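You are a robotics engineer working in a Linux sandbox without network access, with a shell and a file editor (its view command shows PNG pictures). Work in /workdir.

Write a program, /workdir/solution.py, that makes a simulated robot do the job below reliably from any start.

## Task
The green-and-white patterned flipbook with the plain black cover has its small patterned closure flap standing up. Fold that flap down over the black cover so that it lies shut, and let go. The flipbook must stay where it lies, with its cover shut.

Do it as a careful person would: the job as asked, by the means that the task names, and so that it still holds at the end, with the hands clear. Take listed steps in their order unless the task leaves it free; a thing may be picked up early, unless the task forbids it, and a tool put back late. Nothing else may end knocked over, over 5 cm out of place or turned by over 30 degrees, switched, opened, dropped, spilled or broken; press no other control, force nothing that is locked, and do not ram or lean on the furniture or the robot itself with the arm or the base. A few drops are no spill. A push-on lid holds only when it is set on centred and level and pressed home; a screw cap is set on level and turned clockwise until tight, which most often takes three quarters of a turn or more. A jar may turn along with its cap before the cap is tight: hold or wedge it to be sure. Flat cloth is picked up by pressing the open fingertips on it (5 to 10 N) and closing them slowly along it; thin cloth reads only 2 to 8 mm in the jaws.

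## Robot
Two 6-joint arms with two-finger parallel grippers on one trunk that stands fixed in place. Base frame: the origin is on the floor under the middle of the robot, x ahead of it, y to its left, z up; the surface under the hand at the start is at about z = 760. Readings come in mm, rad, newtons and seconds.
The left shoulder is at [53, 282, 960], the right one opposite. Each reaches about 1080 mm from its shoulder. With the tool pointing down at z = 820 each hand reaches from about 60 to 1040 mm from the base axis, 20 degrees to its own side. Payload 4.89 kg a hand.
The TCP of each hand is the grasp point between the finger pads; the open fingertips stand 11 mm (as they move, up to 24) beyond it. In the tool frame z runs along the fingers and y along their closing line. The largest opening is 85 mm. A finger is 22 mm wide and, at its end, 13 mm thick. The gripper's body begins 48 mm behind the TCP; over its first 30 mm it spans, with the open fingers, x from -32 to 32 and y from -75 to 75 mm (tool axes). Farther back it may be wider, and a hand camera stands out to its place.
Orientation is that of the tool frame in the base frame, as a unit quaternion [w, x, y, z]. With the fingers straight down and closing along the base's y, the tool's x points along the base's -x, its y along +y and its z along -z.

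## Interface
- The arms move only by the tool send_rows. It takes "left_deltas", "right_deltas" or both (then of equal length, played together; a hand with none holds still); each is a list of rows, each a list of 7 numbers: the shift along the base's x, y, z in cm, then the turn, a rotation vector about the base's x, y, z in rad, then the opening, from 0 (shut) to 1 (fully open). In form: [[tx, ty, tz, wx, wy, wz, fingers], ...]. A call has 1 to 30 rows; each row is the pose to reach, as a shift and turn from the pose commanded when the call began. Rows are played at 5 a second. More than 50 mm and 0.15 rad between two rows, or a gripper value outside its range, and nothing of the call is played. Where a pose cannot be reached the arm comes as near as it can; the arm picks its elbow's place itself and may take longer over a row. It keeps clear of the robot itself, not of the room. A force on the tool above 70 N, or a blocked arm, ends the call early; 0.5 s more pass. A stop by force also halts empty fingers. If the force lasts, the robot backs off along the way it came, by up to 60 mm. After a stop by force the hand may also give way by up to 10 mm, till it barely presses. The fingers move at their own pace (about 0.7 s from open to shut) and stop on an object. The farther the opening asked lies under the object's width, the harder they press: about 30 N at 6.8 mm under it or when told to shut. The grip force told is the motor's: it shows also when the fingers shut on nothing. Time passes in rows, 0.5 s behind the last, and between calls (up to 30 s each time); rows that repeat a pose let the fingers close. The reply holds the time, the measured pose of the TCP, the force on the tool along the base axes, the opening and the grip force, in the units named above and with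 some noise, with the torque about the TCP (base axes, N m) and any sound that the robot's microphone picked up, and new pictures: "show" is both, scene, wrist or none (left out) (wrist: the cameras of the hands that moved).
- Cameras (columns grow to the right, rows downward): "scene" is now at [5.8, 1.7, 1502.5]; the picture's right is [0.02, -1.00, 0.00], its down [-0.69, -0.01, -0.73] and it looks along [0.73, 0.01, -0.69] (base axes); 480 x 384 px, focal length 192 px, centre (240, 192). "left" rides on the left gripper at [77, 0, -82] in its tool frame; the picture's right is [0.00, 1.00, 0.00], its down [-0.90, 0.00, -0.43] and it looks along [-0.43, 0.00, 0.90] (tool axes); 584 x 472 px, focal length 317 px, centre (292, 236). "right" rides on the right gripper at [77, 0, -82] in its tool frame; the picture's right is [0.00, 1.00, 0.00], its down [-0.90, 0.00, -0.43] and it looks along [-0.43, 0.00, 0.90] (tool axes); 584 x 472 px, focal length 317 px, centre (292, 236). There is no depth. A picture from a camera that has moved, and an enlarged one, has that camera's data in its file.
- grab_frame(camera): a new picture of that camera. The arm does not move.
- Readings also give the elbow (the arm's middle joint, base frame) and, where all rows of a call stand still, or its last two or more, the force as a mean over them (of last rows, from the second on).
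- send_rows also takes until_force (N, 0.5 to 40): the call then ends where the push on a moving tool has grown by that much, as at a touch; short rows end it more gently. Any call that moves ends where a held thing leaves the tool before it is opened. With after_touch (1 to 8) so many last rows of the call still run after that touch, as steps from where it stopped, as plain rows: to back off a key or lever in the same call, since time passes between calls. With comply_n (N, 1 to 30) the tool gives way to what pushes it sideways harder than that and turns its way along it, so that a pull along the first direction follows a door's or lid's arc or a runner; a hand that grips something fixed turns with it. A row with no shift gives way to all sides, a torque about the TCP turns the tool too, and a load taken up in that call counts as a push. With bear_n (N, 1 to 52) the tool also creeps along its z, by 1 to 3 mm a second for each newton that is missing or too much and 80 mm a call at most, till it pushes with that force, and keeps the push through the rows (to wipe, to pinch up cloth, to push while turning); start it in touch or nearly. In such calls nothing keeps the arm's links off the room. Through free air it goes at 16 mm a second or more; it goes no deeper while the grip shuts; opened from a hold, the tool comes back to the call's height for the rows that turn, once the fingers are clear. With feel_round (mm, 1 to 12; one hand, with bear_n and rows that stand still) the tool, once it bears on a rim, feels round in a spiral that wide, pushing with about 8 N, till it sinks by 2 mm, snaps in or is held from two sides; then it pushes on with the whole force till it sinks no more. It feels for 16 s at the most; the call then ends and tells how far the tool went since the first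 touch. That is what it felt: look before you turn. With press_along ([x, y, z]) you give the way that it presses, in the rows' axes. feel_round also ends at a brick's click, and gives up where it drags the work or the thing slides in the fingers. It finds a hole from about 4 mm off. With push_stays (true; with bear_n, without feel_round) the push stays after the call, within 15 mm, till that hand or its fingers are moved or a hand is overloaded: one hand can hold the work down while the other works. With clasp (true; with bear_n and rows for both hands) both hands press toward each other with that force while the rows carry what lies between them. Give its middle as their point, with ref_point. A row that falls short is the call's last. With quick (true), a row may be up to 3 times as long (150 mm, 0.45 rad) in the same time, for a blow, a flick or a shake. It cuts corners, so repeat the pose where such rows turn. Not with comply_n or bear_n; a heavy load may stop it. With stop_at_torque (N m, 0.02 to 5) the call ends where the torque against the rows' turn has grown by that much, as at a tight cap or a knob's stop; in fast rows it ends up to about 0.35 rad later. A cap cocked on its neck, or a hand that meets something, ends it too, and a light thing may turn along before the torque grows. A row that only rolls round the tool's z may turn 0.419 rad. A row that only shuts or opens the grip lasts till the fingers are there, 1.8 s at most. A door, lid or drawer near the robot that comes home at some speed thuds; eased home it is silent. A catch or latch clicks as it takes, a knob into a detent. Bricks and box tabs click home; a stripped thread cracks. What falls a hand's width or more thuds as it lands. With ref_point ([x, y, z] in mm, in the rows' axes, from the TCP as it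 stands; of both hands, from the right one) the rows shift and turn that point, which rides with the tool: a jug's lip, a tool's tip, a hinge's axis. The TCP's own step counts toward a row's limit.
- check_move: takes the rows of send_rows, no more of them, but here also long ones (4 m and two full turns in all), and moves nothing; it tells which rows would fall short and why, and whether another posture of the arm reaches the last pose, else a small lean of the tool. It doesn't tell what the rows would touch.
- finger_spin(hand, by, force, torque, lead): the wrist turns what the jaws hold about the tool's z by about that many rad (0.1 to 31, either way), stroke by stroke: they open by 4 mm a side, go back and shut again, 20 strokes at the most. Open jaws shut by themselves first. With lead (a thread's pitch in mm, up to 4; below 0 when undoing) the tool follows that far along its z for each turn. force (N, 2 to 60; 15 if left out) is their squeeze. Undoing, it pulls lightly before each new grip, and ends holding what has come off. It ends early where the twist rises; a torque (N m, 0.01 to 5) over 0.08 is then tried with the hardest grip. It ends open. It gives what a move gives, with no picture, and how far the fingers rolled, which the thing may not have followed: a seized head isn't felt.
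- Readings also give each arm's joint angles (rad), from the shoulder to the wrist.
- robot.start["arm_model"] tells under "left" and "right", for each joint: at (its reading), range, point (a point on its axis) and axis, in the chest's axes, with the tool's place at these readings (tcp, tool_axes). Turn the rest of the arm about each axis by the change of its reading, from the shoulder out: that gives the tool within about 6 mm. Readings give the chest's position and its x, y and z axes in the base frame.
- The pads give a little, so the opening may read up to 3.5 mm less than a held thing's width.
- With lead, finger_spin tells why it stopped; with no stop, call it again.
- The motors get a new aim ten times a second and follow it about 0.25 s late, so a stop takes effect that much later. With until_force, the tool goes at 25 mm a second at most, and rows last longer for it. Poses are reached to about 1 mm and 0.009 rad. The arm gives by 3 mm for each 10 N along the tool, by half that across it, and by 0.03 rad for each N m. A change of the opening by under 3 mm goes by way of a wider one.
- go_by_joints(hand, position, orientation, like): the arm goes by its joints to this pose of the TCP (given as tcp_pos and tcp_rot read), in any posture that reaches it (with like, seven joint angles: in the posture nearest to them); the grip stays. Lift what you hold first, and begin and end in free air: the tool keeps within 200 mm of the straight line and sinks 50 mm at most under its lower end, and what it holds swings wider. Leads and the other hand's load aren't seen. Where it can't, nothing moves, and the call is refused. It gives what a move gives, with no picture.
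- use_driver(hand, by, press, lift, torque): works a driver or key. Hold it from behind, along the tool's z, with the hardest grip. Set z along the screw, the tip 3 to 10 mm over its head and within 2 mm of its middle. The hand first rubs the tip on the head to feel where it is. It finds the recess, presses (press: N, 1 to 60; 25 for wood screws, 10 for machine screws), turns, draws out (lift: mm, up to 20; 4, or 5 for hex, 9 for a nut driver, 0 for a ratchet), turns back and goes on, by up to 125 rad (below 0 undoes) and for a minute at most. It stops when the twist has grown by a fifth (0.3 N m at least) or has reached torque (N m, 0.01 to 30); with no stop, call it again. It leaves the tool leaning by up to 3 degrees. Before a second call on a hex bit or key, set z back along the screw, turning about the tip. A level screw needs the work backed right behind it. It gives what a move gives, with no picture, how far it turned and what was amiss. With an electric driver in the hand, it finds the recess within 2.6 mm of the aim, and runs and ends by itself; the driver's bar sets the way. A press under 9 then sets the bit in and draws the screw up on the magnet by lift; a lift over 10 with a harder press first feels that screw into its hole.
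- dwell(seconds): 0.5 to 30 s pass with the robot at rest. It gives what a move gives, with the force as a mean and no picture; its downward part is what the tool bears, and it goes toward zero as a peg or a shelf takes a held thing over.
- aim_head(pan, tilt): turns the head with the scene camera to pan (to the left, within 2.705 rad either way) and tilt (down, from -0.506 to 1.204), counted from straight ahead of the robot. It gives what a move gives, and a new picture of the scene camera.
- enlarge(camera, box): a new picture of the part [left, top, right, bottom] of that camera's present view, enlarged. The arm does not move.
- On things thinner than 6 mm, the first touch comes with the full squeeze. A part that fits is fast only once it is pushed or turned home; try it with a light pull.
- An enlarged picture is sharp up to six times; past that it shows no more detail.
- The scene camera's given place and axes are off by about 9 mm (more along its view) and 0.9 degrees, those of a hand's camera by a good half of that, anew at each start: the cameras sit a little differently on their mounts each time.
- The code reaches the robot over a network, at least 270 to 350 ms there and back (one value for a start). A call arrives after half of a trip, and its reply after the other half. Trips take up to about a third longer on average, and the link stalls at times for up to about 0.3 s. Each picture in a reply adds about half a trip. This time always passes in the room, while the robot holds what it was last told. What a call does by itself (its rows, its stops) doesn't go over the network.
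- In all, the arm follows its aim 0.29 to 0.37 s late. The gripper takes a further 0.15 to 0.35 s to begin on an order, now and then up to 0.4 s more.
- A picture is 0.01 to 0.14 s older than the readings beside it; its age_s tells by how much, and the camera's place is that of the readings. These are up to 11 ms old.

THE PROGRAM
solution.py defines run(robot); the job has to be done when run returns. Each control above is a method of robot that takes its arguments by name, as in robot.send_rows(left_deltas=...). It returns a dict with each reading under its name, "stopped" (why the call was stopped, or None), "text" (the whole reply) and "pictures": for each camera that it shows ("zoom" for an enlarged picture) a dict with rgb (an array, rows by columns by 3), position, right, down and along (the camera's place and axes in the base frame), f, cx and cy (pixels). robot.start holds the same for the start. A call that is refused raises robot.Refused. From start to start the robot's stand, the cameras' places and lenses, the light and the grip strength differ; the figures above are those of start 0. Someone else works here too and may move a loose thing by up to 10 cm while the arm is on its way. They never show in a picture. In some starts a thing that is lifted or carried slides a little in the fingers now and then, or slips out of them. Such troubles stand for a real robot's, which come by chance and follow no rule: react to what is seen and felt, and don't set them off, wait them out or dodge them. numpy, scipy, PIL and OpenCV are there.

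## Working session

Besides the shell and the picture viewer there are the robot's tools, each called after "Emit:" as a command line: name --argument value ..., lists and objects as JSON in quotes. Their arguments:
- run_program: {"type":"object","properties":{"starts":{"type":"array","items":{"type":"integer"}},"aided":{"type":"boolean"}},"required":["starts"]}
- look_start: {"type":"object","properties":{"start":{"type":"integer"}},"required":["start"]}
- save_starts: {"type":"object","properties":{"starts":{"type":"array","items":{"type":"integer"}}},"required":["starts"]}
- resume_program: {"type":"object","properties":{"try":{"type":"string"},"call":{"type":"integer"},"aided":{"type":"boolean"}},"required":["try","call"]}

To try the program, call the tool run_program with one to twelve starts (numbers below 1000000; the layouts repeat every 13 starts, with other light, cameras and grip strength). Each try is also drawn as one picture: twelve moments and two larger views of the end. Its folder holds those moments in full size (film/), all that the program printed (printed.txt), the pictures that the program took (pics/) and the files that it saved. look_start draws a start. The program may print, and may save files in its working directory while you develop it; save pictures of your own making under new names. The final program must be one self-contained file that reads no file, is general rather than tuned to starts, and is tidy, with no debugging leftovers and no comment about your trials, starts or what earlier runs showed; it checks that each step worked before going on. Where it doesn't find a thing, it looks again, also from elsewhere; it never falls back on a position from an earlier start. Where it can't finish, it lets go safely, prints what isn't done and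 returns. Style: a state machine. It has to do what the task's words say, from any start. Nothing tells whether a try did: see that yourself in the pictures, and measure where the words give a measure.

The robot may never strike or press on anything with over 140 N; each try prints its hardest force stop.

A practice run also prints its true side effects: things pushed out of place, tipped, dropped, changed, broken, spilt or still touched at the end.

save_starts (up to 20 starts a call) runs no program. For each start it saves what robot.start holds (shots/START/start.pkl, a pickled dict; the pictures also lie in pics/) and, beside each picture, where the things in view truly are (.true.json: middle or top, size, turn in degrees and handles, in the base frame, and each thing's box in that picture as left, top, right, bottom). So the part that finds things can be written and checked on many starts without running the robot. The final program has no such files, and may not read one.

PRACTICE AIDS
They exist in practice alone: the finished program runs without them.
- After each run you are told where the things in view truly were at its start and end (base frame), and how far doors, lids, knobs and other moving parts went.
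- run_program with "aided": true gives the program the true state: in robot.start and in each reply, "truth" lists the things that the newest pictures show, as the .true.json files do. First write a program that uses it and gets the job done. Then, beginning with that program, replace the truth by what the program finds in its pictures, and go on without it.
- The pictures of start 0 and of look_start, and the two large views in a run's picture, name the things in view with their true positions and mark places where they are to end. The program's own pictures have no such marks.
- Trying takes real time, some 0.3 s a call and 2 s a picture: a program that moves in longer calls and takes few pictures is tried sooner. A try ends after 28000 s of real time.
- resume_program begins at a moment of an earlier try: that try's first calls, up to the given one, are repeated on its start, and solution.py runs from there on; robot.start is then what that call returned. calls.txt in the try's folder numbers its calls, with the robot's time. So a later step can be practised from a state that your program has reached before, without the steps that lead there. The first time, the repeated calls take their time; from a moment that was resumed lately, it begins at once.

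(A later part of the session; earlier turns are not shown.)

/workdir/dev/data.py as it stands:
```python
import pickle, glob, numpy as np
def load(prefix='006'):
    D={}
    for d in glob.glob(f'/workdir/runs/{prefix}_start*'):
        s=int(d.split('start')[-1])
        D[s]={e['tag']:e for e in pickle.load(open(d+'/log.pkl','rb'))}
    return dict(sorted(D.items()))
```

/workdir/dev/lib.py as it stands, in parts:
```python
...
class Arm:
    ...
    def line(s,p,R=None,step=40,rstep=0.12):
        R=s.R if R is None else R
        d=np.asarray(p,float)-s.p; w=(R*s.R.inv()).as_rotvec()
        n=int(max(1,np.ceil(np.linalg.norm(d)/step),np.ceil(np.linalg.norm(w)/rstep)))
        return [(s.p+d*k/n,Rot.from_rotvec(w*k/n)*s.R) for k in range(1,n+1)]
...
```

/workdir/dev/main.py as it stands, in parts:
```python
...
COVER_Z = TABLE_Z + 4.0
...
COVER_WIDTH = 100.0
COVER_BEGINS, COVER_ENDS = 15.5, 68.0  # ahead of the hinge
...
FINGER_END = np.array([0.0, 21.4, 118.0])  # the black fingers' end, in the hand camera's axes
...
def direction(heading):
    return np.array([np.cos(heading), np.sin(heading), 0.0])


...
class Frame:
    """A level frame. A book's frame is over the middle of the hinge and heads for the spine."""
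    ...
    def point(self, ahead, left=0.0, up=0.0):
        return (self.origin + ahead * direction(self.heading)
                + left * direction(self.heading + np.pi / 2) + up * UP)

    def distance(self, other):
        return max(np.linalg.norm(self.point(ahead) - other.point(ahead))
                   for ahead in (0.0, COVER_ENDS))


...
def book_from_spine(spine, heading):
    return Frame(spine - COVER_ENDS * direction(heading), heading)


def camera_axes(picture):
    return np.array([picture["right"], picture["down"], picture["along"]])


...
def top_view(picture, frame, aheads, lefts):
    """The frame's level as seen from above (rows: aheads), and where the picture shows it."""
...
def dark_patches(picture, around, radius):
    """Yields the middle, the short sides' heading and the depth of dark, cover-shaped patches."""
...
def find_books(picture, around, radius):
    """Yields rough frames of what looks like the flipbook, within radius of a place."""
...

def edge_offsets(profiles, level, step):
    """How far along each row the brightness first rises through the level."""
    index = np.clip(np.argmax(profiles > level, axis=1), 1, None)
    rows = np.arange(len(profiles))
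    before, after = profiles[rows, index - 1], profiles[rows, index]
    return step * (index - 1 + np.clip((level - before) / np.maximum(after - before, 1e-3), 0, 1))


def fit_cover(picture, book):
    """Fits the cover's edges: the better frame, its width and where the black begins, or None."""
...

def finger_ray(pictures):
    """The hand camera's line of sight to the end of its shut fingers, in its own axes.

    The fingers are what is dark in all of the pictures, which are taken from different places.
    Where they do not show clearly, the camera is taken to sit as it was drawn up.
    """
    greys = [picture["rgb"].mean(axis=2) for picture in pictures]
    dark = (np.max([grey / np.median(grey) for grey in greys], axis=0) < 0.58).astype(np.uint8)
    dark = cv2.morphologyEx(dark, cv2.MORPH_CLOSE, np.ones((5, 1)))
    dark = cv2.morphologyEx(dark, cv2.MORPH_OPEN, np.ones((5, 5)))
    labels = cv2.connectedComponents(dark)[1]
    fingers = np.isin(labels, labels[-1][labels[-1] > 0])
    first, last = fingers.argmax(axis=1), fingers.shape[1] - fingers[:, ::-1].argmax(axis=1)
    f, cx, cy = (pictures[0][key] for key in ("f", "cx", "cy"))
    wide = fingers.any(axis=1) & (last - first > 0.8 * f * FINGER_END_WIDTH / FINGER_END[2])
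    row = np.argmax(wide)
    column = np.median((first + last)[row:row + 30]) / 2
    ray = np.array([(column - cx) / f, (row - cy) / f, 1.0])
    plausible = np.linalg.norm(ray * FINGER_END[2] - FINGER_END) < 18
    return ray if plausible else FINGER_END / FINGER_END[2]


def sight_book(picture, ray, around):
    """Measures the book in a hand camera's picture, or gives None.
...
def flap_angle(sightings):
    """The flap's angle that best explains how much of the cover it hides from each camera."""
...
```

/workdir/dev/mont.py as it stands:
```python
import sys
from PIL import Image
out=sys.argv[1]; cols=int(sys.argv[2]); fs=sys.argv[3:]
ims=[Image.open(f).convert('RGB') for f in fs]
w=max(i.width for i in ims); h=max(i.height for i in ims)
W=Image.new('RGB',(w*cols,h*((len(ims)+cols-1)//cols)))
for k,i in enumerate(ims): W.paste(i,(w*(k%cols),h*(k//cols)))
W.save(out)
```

Emit:
run_program --starts '[13,14,15]'

```text
start 13: the program ran to its end; ended at 295 s after 240 calls; force stops 0; side effects: none; picture: runs/007_start13/film.png
truly, at the start (base frame, mm): closure flap middle [966.0, -52.0, 776.0], turned to 85.0 degrees (shut 0.0, open 178.0); backing card middle [765.0, -325.0, 760.0], turned -84.0 degrees; white yarn middle [807.0, -287.0, 762.0]; punch pliers middle [872.0, -155.0, 771.0], turned -69.0 degrees; punch pliers handle middle [852.0, -120.0, 771.0], turned to -0.0 degrees (shut 0.0, open 19.0); black card strip middle [773.0, 225.0, 760.0]; paste pot lid middle [925.0, -350.0, 807.0], turned -90.0 degrees; patterned paper strip middle [799.0, 148.0, 761.0]; paste pot middle [925.0, -350.0, 785.0], turned -90.0 degrees; card scrap middle [745.0, 365.0, 760.0], turned -76.0 degrees; mailing envelope middle [775.0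, -565.0, 760.0], turned -93.0 degrees; red envelope flap middle [809.0, -567.0, 764.0], turned to 7.0 degrees (shut 0.0, open 175.0); white chenille tie middle [915.0, 227.0, 763.0]
truly, at the end (base frame, mm): closure flap middle [966.0, -52.0, 776.0], turned to 85.0 degrees (shut 0.0, open 178.0); card scrap middle [745.0, 365.0, 760.0], turned -76.0 degrees; backing card middle [765.0, -325.0, 760.0], turned -84.0 degrees; black card strip middle [773.0, 225.0, 760.0]; gift tag middle [745.0, 520.0, 760.0], turned 8.0 degrees; white yarn middle [807.0, -287.0, 762.0]; mailing envelope middle [775.0, -565.0, 760.0], turned -93.0 degrees; patterned paper strip middle [799.0, 148.0, 761.0]; red envelope flap middle [809.0, -567.0, 764.0], turned to 7.0 degrees (shut 0.0, open 175.0); journal card middle [855.0, 510.0, 760.0], turned -94.0 degrees; paste pot lid middle [925.0, -350.0, 807.0], turned -90.0 degrees; corner rounder lever middle [926.0, 395.0, 809.0], turned to -0.0 degrees (shut 0.0, open 16.0); punch pliers middle [872.0, -155.0, 771.0], turned -69.0 degrees; paste pot middle [925.0, -350.0, 785.0], turned -90.0 degrees; felt dauber middle [920.0, -430.0, 795.0], turned -90.0 degrees; corner rounder middle [910.0, 395.0, 783.0], turned -90.0 degrees
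truly, parts that move: closure flap turns from 0 (shut) to 178 (open) degrees: 85 at the start, 85 to 85 on the way, 85 at the end; punch pliers handle turns from 0 (shut) to 19 (open) degrees: -0 at the start, -0 to -0 on the way, -0 at the end; red envelope flap turns from 0 (shut) to 175 (open) degrees: 7 at the start, 7 to 7 on the way, 7 at the end; corner rounder lever turns from 0 (shut) to 16 (open) degrees: -0 at the start, -0 to -0 on the way, -0 at the end; black flipbook cover turns from 0 (shut) to 178 (open) degrees: -0 at the start, -0 to -0 on the way, -0 at the end; finished flipbook flap turns from -8 (shut) to 150 (open) degrees: -0 at the start, -0 to -0 on the way, -0 at the end; blue envelope flap turns from 0 (shut) to 175 (open) degrees: 150 at the start, 150 to 150 on the way, 150 at the end; finished flipbook cover turns from 0 (shut) to 160 (open) degrees: -0 at the start, -0 to -0 on the way, -0 at the end
Not done: the flap is not known to be shut, as no camera found the flipbook.

start 14: the program ran to its end; ended at 53 s after 27 calls; force stops 0; side effects: none; picture: runs/007_start14/film.png
truly, at the start (base frame, mm): closure flap middle [916.0, -2.0, 776.0], turned to 85.0 degrees (shut 0.0, open 178.0); black card strip middle [723.0, 275.0, 760.0]; card scrap middle [695.0, 415.0, 760.0], turned -76.0 degrees; patterned paper strip middle [749.0, 198.0, 761.0]; backing card middle [715.0, -275.0, 760.0], turned -84.0 degrees; white yarn middle [757.0, -237.0, 762.0]; punch pliers handle middle [802.0, -70.0, 771.0], turned to -0.0 degrees (shut 0.0, open 19.0); punch pliers middle [822.0, -105.0, 771.0], turned -69.0 degrees; white chenille tie middle [865.0, 277.0, 763.0]; white chenille tie middle [891.0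, 265.0, 777.0]; corner rounder lever middle [876.0, 445.0, 809.0], turned to -0.0 degrees (shut 0.0, open 16.0); finished flipbook cover middle [901.0, 256.0, 772.0], turned to -0.0 degrees (shut 0.0, open 160.0); gift tag middle [695.0, 570.0, 760.0], turned 8.0 degrees; finished flipbook middle [903.0, 245.0, 768.0], turned -90.0 degrees; finished flipbook flap middle [911.0, 228.0, 770.0], turned to -0.0 degrees (shut -8.0, open 150.0); corner rounder middle [860.0, 445.0, 783.0], turned -90.0 degrees
truly, at the end (base frame, mm): closure flap middle [930.0, 5.0, 764.0], turned to -0.0 degrees (shut 0.0, open 178.0); card scrap middle [695.0, 415.0, 760.0], turned -76.0 degrees; backing card middle [715.0, -275.0, 760.0], turned -84.0 degrees; black card strip middle [723.0, 275.0, 760.0]; white yarn middle [757.0, -237.0, 762.0]; mailing envelope middle [725.0, -515.0, 760.0], turned -93.0 degrees; patterned paper strip middle [749.0, 198.0, 761.0]; gift tag middle [695.0, 570.0, 760.0], turned 8.0 degrees; red envelope flap middle [759.0, -517.0, 764.0], turned to 7.0 degrees (shut 0.0, open 175.0); paste pot lid middle [875.0, -300.0, 807.0], turned -90.0 degrees; felt dauber middle [870.0, -380.0, 795.0], turned -90.0 degrees; corner rounder lever middle [876.0, 445.0, 809.0], turned to -0.0 degrees (shut 0.0, open 16.0); paste pot middle [875.0, -300.0, 785.0], turned -90.0 degrees; white chenille tie middle [865.0, 277.0, 763.0]; gift tag middle [690.0, 650.0, 760.0], turned -5.0 degrees; corner rounder middle [860.0, 445.0, 783.0], turned -90.0 degrees
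truly, parts that move: closure flap turns from 0 (shut) to 178 (open) degrees: 85 at the start, -0 to 85 on the way, -0 at the end; punch pliers handle turns from 0 (shut) to 19 (open) degrees: -0 at the start, -0 to -0 on the way, -0 at the end; corner rounder lever turns from 0 (shut) to 16 (open) degrees: -0 at the start, -0 to -0 on the way, -0 at the end; finished flipbook cover turns from 0 (shut) to 160 (open) degrees: -0 at the start, -0 to -0 on the way, -0 at the end; finished flipbook flap turns from -8 (shut) to 150 (open) degrees: -0 at the start, -0 to -0 on the way, -0 at the end; red envelope flap turns from 0 (shut) to 175 (open) degrees: 7 at the start, 7 to 7 on the way, 7 at the end; black flipbook cover turns from 0 (shut) to 178 (open) degrees: -0 at the start, -0 to -0 on the way, -0 at the end; blue envelope flap turns from 0 (shut) to 175 (open) degrees: 150 at the start, 150 to 150 on the way, 150 at the end
The flap is at 0 degrees; the book has moved 1 mm.
Done: the flap lies shut on the black cover.

start 15: the program ran to its end; ended at 55 s after 27 calls; force stops 0; side effects: none; picture: runs/007_start15/film.png
truly, at the start (base frame, mm): closure flap middle [966.0, -2.0, 776.0], turned to 85.0 degrees (shut 0.0, open 178.0); card scrap middle [745.0, 415.0, 760.0], turned -76.0 degrees; black card strip middle [773.0, 275.0, 760.0]; backing card middle [765.0, -275.0, 760.0], turned -84.0 degrees; white yarn middle [807.0, -237.0, 762.0]; patterned paper strip middle [799.0, 198.0, 761.0]; mailing envelope middle [775.0, -515.0, 760.0], turned -93.0 degrees; paste pot lid middle [925.0, -300.0, 807.0], turned -90.0 degrees; red envelope flap middle [809.0, -517.0, 764.0], turned to 7.0 degrees (shut 0.0, open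 175.0); felt dauber middle [920.0, -380.0, 795.0], turned -90.0 degrees; gift tag middle [745.0, 570.0, 760.0], turned 8.0 degrees; paste pot middle [925.0, -300.0, 785.0], turned -90.0 degrees; corner rounder lever middle [926.0, 445.0, 809.0], turned to -0.0 degrees (shut 0.0, open 16.0); white chenille tie middle [915.0, 277.0, 763.0]; white chenille tie middle [941.0, 265.0, 777.0]; corner rounder middle [910.0, 445.0, 783.0], turned -90.0 degrees
truly, at the end (base frame, mm): closure flap middle [979.0, 5.0, 764.0], turned to -0.0 degrees (shut 0.0, open 178.0); card scrap middle [745.0, 415.0, 760.0], turned -76.0 degrees; backing card middle [765.0, -275.0, 760.0], turned -84.0 degrees; black card strip middle [773.0, 275.0, 760.0]; white yarn middle [807.0, -237.0, 762.0]; mailing envelope middle [775.0, -515.0, 760.0], turned -93.0 degrees; patterned paper strip middle [799.0, 198.0, 761.0]; gift tag middle [745.0, 570.0, 760.0], turned 8.0 degrees; red envelope flap middle [809.0, -517.0, 764.0], turned to 7.0 degrees (shut 0.0, open 175.0); gift tag middle [740.0, 650.0, 760.0], turned -5.0 degrees; paste pot lid middle [925.0, -300.0, 807.0], turned -90.0 degrees; felt dauber middle [920.0, -380.0, 795.0], turned -90.0 degrees; corner rounder lever middle [926.0, 445.0, 809.0], turned to -0.0 degrees (shut 0.0, open 16.0); paste pot middle [925.0, -300.0, 785.0], turned -90.0 degrees; journal card middle [855.0, 560.0, 760.0], turned -94.0 degrees; white chenille tie middle [915.0, 277.0, 763.0]
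truly, parts that move: closure flap turns from 0 (shut) to 178 (open) degrees: 85 at the start, -0 to 85 on the way, -0 at the end; red envelope flap turns from 0 (shut) to 175 (open) degrees: 7 at the start, 7 to 7 on the way, 7 at the end; corner rounder lever turns from 0 (shut) to 16 (open) degrees: -0 at the start, -0 to -0 on the way, -0 at the end; finished flipbook cover turns from 0 (shut) to 160 (open) degrees: -0 at the start, -0 to -0 on the way, -0 at the end; punch pliers handle turns from 0 (shut) to 19 (open) degrees: -0 at the start, -0 to -0 on the way, -0 at the end; black flipbook cover turns from 0 (shut) to 178 (open) degrees: -0 at the start, -0 to -0 on the way, -0 at the end; finished flipbook flap turns from -8 (shut) to 150 (open) degrees: -0 at the start, -0 to -0 on the way, -0 at the end; blue envelope flap turns from 0 (shut) to 175 (open) degrees: 150 at the start, 150 to 150 on the way, 150 at the end
The flap is at 0 degrees; the book has moved 1 mm.
Done: the flap lies shut on the black cover.
```

```bash
cd /workdir; cat >> dev/data.py <<'EOF'
import json, cv2
def pic(path):
    p=json.load(open(path[:-4]+'.json'))
    p={k:(np.array(v) if isinstance(v,list) else v) for k,v in p.items()}
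    p['rgb']=cv2.imread(path)[...,::-1].copy(); return p
EOF
cd runs/007_start13; ls pics/*.png | head -14 | tr '\n' ' '; head -24 calls.txt | tr '\n' ';'; python3 /workdir/dev/mont.py /workdir/pics/m.png 2 $(ls pics/*zoom.png | head -1) $(ls pics/*right.png | sed -n '2,4p')
```

```text
pics/000_left.png pics/000_right.png pics/000_scene.png pics/003_scene.png pics/004_zoom.png pics/010_right.png pics/013_right.png pics/020_scene.png pics/021_zoom.png pics/027_right.png pics/030_right.png pics/037_scene.png pics/038_zoom.png pics/039_zoom.png 1 2.2 s send_rows;2 4.8 s send_rows;3 6.3 s aim_head;4 6.8 s enlarge;5 7.4 s check_move;6 10.4 s send_rows;7 12.8 s send_rows;8 15.3 s send_rows;9 15.8 s grab_frame;10 19.2 s send_rows;11 19.6 s grab_frame;12 23.1 s send_rows;13 25.6 s send_rows;14 28.2 s send_rows;15 31.1 s send_rows;16 32.5 s aim_head;17 33.1 s enlarge;18 33.7 s check_move;19 36.6 s send_rows;20 39.0 s send_rows;21 41.6 s send_rows;22 42.1 s grab_frame;23 45.8 s send_rows;24 46.2 s grab_frame;
```

View /workdir/pics/m.png

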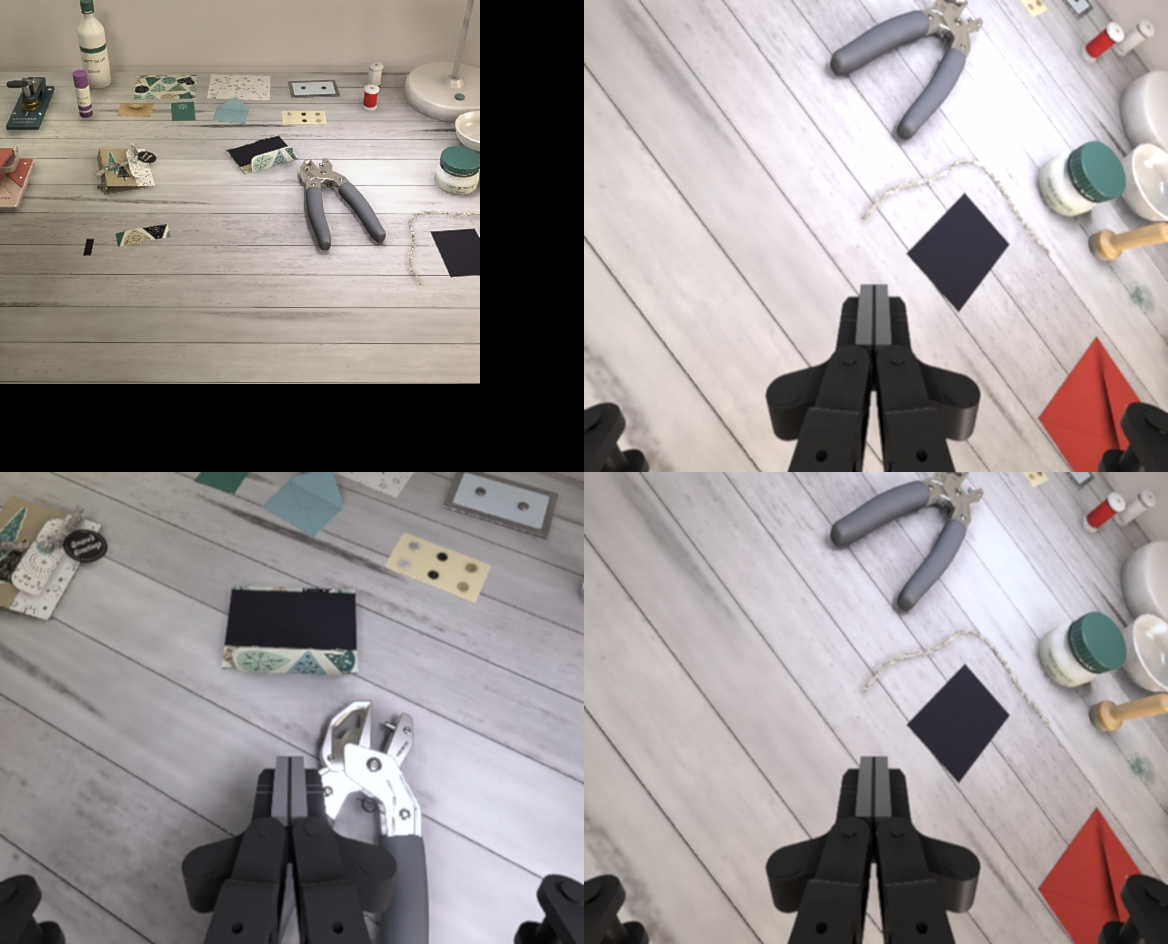

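```bash
cd /workdir; cat > dev/t3.py <<'EOF'
import sys; sys.path.insert(0,'/workdir/dev')
from data import *
from main import *
d='/workdir/runs/007_start13/pics/'
a,b=pic(d+'010_right.png'),pic(d+'013_right.png')
ray=finger_ray([a,b]); print(ray*118)
print(list(dark_patches(b,(1000,-30),240)))
for bk in find_books(b,(1000,-30),240): print(bk, fit_cover(b,bk))
print(sight_book(b,ray,(1000,-30)))
EOF
python3 dev/t3.py
```

```text
[ -0.93118687  22.7209596  118.        ]
[(array([999.70000458, -34.64998245, 764.        ]), np.float32(0.46364748), np.float32(51.6532)), (array([999.25001526, -35.25      , 764.        ]), np.float32(0.46364763), np.float32(50.31153)), (array([1000.01190186,  -34.91619873,  764.        ]), np.float32(0.44684252), np.float32(53.263496))]
Frame(origin=array([961.97896603, -53.51049544, 764.        ]), heading=np.float32(0.46364748)) (Frame(origin=array([960.56968755, -55.26002997, 764.        ]), heading=np.float64(0.4743366599017085)), np.float64(95.59495206177235), np.float64(17.881542205887))
Frame(origin=array([960.92896743, -54.41052519, 764.        ]), heading=np.float32(0.46364763)) (Frame(origin=array([960.61626775, -55.22275691, 764.        ]), heading=np.float64(0.4744697690520573)), np.float64(95.67905974388123), np.float64(17.72635940692689))
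Frame(origin=array([962.70535006, -52.79225737, 764.        ]), heading=np.float32(0.44684252)) (Frame(origin=array([960.48163748, -55.34753407, 764.        ]), heading=np.float64(0.4711720144828087)), np.float64(95.48263892903924), np.float64(18.016265297276718))
None
```

```bash
cd /workdir; cat >> dev/t3.py <<'EOF'
axes=camera_axes(b); position=b['position']+(FINGER_END-ray*FINGER_END[2])@axes; sl=ray@axes
print(list(dark_patches({**b,'position':position},(1000,-30),240)))
for book in find_books({**b,'position':position},(1000,-30),240):
    camera=position
    for k in range(3):
        p={**b,'position':camera}
        fit=fit_cover(p,book); print(k,fit)
        if fit is None:
            across=np.arange(-42.,43); g=top_view(p,book,52+np.arange(0,65,.25),across)[0].mean(2).T
            print((52+edge_offsets(g,95,.25)).round(1)); break
        book,w,bb=fit; camera=camera+sl*(COVER_Z-camera[2])/sl[2]*(1-100/w)
    break
EOF
python3 dev/t3.py | tail -n +7
```

```text
[(array([1001.35001373,  -34.9499588 ,  764.        ]), np.float32(0.46364695), np.float32(51.653187)), (array([1001.2778511 ,  -34.99168015,  764.        ]), np.float32(0.45510116), np.float32(50.768375)), (array([1001.49997711,  -35.25000381,  764.        ]), np.float32(0.4636471), np.float32(52.994823))]
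0 (Frame(origin=array([962.52931424, -55.379785  , 764.        ]), heading=np.float64(0.47602575565647065)), np.float64(95.81527767330408), np.float64(17.681967007098663))
1 None
[72.9 73.  73.2 73.8 74.7 74.4 73.3 73.  72.9 72.8 72.7 72.7 72.7 73.4
 76.4 76.5 76.3 75.  76.5 76.7 76.8 77.  77.5 77.7 77.2 76.7 76.6 76.5
 76.6 76.6 76.5 75.9 75.  76.2 76.  73.5 73.2 73.3 73.3 73.4 73.4 73.4
 73.4 73.4 73.4 73.4 73.4 73.6 73.8 74.  74.  74.1 74.3 74.2 74.1 74.1
 74.1 74.  74.1 74.  73.9 73.7 73.7 73.7 73.8 73.8 73.8 73.8 73.8 73.8
 73.8 73.8 73.9 73.9 74.  74.1 74.1 74.2 74.4 74.6 74.6 74.6 74.7 75.3
 75.9]
```

```bash
cd /workdir; python3 - <<'EOF'
s=open('dev/main.py').read()
a=s.index("def edge_offsets("); b=s.index("def finger_ray(")
s=s[:a]+'''def edge_offsets(profiles, black, table, step):
    """How far along each row the black ends: halfway up the first rise in brightness."""
    offsets = []
    for profile in profiles:
        rise = np.argmax(profile > black + 0.25 * (table - black))
        part = profile[max(rise - round(2.5 / step), 0):rise + round(2.5 / step)]
        level = (black + min(part.max(), table)) / 2
        index = max(np.argmax(profile > level), 1)
        offsets.append(step * np.interp(level, profile[index - 1:index + 1], [index - 1, index]))
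    return np.array(offsets)


def on_one_line(x, y, tolerance):
    """Marks the largest set of the points that lies along a straight line."""
    first, second = np.triu_indices(len(x), len(x) // 3)
    slopes = (y[second] - y[first]) / (x[second] - x[first])
    misses = np.abs(y - y[first, None] - slopes[:, None] * (x - x[first, None]))
    return misses[np.argmin(np.minimum(misses, tolerance).sum(axis=1))] < tolerance


def fit_cover(picture, book):
    """Fits the cover's edges: the better frame, its width and where the black begins, or None."""
    def grey(aheads, lefts):
        return top_view(picture, book, aheads, lefts)[0].mean(axis=2)

    step, inside = 0.25, COVER_ENDS - 16
    reach = np.arange(0.0, 0.65 * COVER_WIDTH, step)
    across, along = np.arange(-42.0, 43.0), inside + np.arange(-8.0, 9.0)
    beside = COVER_WIDTH / 2 + np.arange(6.0, 14.0)
    levels = np.median(grey(along, across)), np.median(grey(along, np.r_[beside, -beside]))
    to_spine = edge_offsets(grey(inside + reach, across).T, *levels, step)
    to_flap = np.median(edge_offsets(grey(inside - reach, across[15:-15]).T, *levels, step))
    left, right = (np.median(edge_offsets(grey(along, side * reach), *levels, step))
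                   for side in (1, -1))
    straight = on_one_line(across, to_spine, 1.0)
    if straight.mean() < 0.35 or abs((left + right) / COVER_WIDTH - 1) > 0.15:
        return None
    slope, to_spine = np.polyfit(across[straight], to_spine[straight], 1)
    spine = book.point(inside + to_spine, (left - right) / 2)
    return (book_from_spine(spine, book.heading - np.arctan(slope)), left + right,
            COVER_ENDS - to_spine - to_flap)


'''+s[b:]
open('dev/main.py','w').write(s)
EOF
cat > dev/t4.py <<'EOF'
import sys; sys.path.insert(0,'/workdir/dev')
from data import *
from main import *
import time
D=load(); rng=np.random.default_rng(0)
sets=[]
for s in D:
    P=np.array([t for t in D[s]['near']['truth'] if t['name']=='closure flap'][0]['pivot'])
    sets.append((s,P,{t:D[s][t]['pic'] for t in ['stage','far','near','near2','far2','z3']}))
d='/workdir/runs/007_start13/pics/'
sets.append((13,np.array([967.,-51,762]),dict(stage=pic(d+'010_right.png'),far=pic(d+'013_right.png'),z3=pic(d+'004_zoom.png'))))
def aug(p,a):
    if a is None: return p
    sig,gain,cast,noise,gam,sat=a
    im=p['rgb'].astype(np.float32)
    if sig>0.2: im=cv2.GaussianBlur(im,(0,0),sig)
    g=im.mean(2,keepdims=True); im=g+(im-g)*sat
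    im=255*(np.clip(im*gain*cast,0,255)/255)**gam+rng.normal(0,noise,im.shape)
    return {**p,'rgb':np.clip(im,0,255).astype(np.uint8)}
for mode in ['plain','aug']:
    E={};ang=[];fail=[];n=0;t0=time.time()
    for s,P,ps in sets:
        T=Frame(P+[0,0,2],np.radians(26))
        for k in range(1 if mode=='plain' else 8):
            a=None if mode=='plain' else (rng.uniform(0,1.4),rng.uniform(.55,1.35),rng.uniform(.88,1.12,3),rng.uniform(0,6),rng.uniform(.8,1.25),rng.uniform(.7,1.2))
            q={t:aug(p,a) for t,p in ps.items()}; n+=1
            bs=list(find_books(q['z3'],(900,0),330))
            if not bs or bs[0].distance(T)>65: fail.append((s,'z3',len(bs),a))
            ray=finger_ray([q['stage'],q['far']]); S={}
            for t in q:
                if t in('stage','z3'): continue
                x=S[t]=sight_book(q[t],ray,P)
                if x is None: fail.append((s,t,a)); continue
                dd=x.book.origin-T.origin
                E.setdefault(t,[]).append([dd@direction(T.heading),dd@direction(T.heading+np.pi/2),np.degrees(x.book.heading)-26,x.black_begins])
            if len(S)==4 and all(S.values()): ang.append(np.degrees([flap_angle([S['far'],S['near']]),flap_angle([S['far2'],S['near2']])]))
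    print(mode,n,'fails',len(fail),'t',round((time.time()-t0)/n,2))
    for f in fail[:8]: print('  ',f[:-1],f[-1] and np.round(np.hstack(f[-1]),2))
    for t,v in E.items(): print('  ',t,np.mean(v,0).round(1),np.min(v,0).round(1),np.max(v,0).round(1))
    print('  angles',np.min(ang,0),np.max(ang,0))
EOF
python3 dev/t4.py
```

```text
plain 13 fails 0 t 0.44
   far [ 0.2 -0.1  0.3 15.5] [-0.8 -2.  -0.9 15. ] [ 1.3  1.5  1.2 15.9]
   near [ 1.  -0.2  0.2 15.6] [ 0.4 -1.6 -1.  15.4] [ 1.4  1.3  1.  15.9]
   near2 [ 1.1 -0.4  0.3 27.7] [ 0.2 -1.4 -0.8 27.5] [ 2.1  0.8  1.1 28. ]
   far2 [ 0.1 -0.2  0.3 28.1] [-1.2 -1.4 -1.2 27.7] [ 1.5  0.9  1.  28.8]
  angles [84.  0.] [87.  3.]
aug 104 fails 0 t 0.68
   far [ 0.2 -0.1  0.2 15.6] [-1.  -2.1 -1.1 14.9] [ 1.4  1.6  1.2 16.2]
   near [ 1.  -0.2  0.2 15.6] [ 0.3 -1.7 -1.1 15.3] [ 1.7  1.4  1.  15.9]
   near2 [ 1.2 -0.4  0.2 27.8] [ 0.2 -1.5 -0.9 27.5] [ 2.2  0.9  1.1 28.2]
   far2 [ 0.1 -0.2  0.2 28.3] [-1.4 -1.5 -1.2 27.7] [ 1.9  1.   1.  29.1]
  angles [84.  0.] [87.  4.]
```

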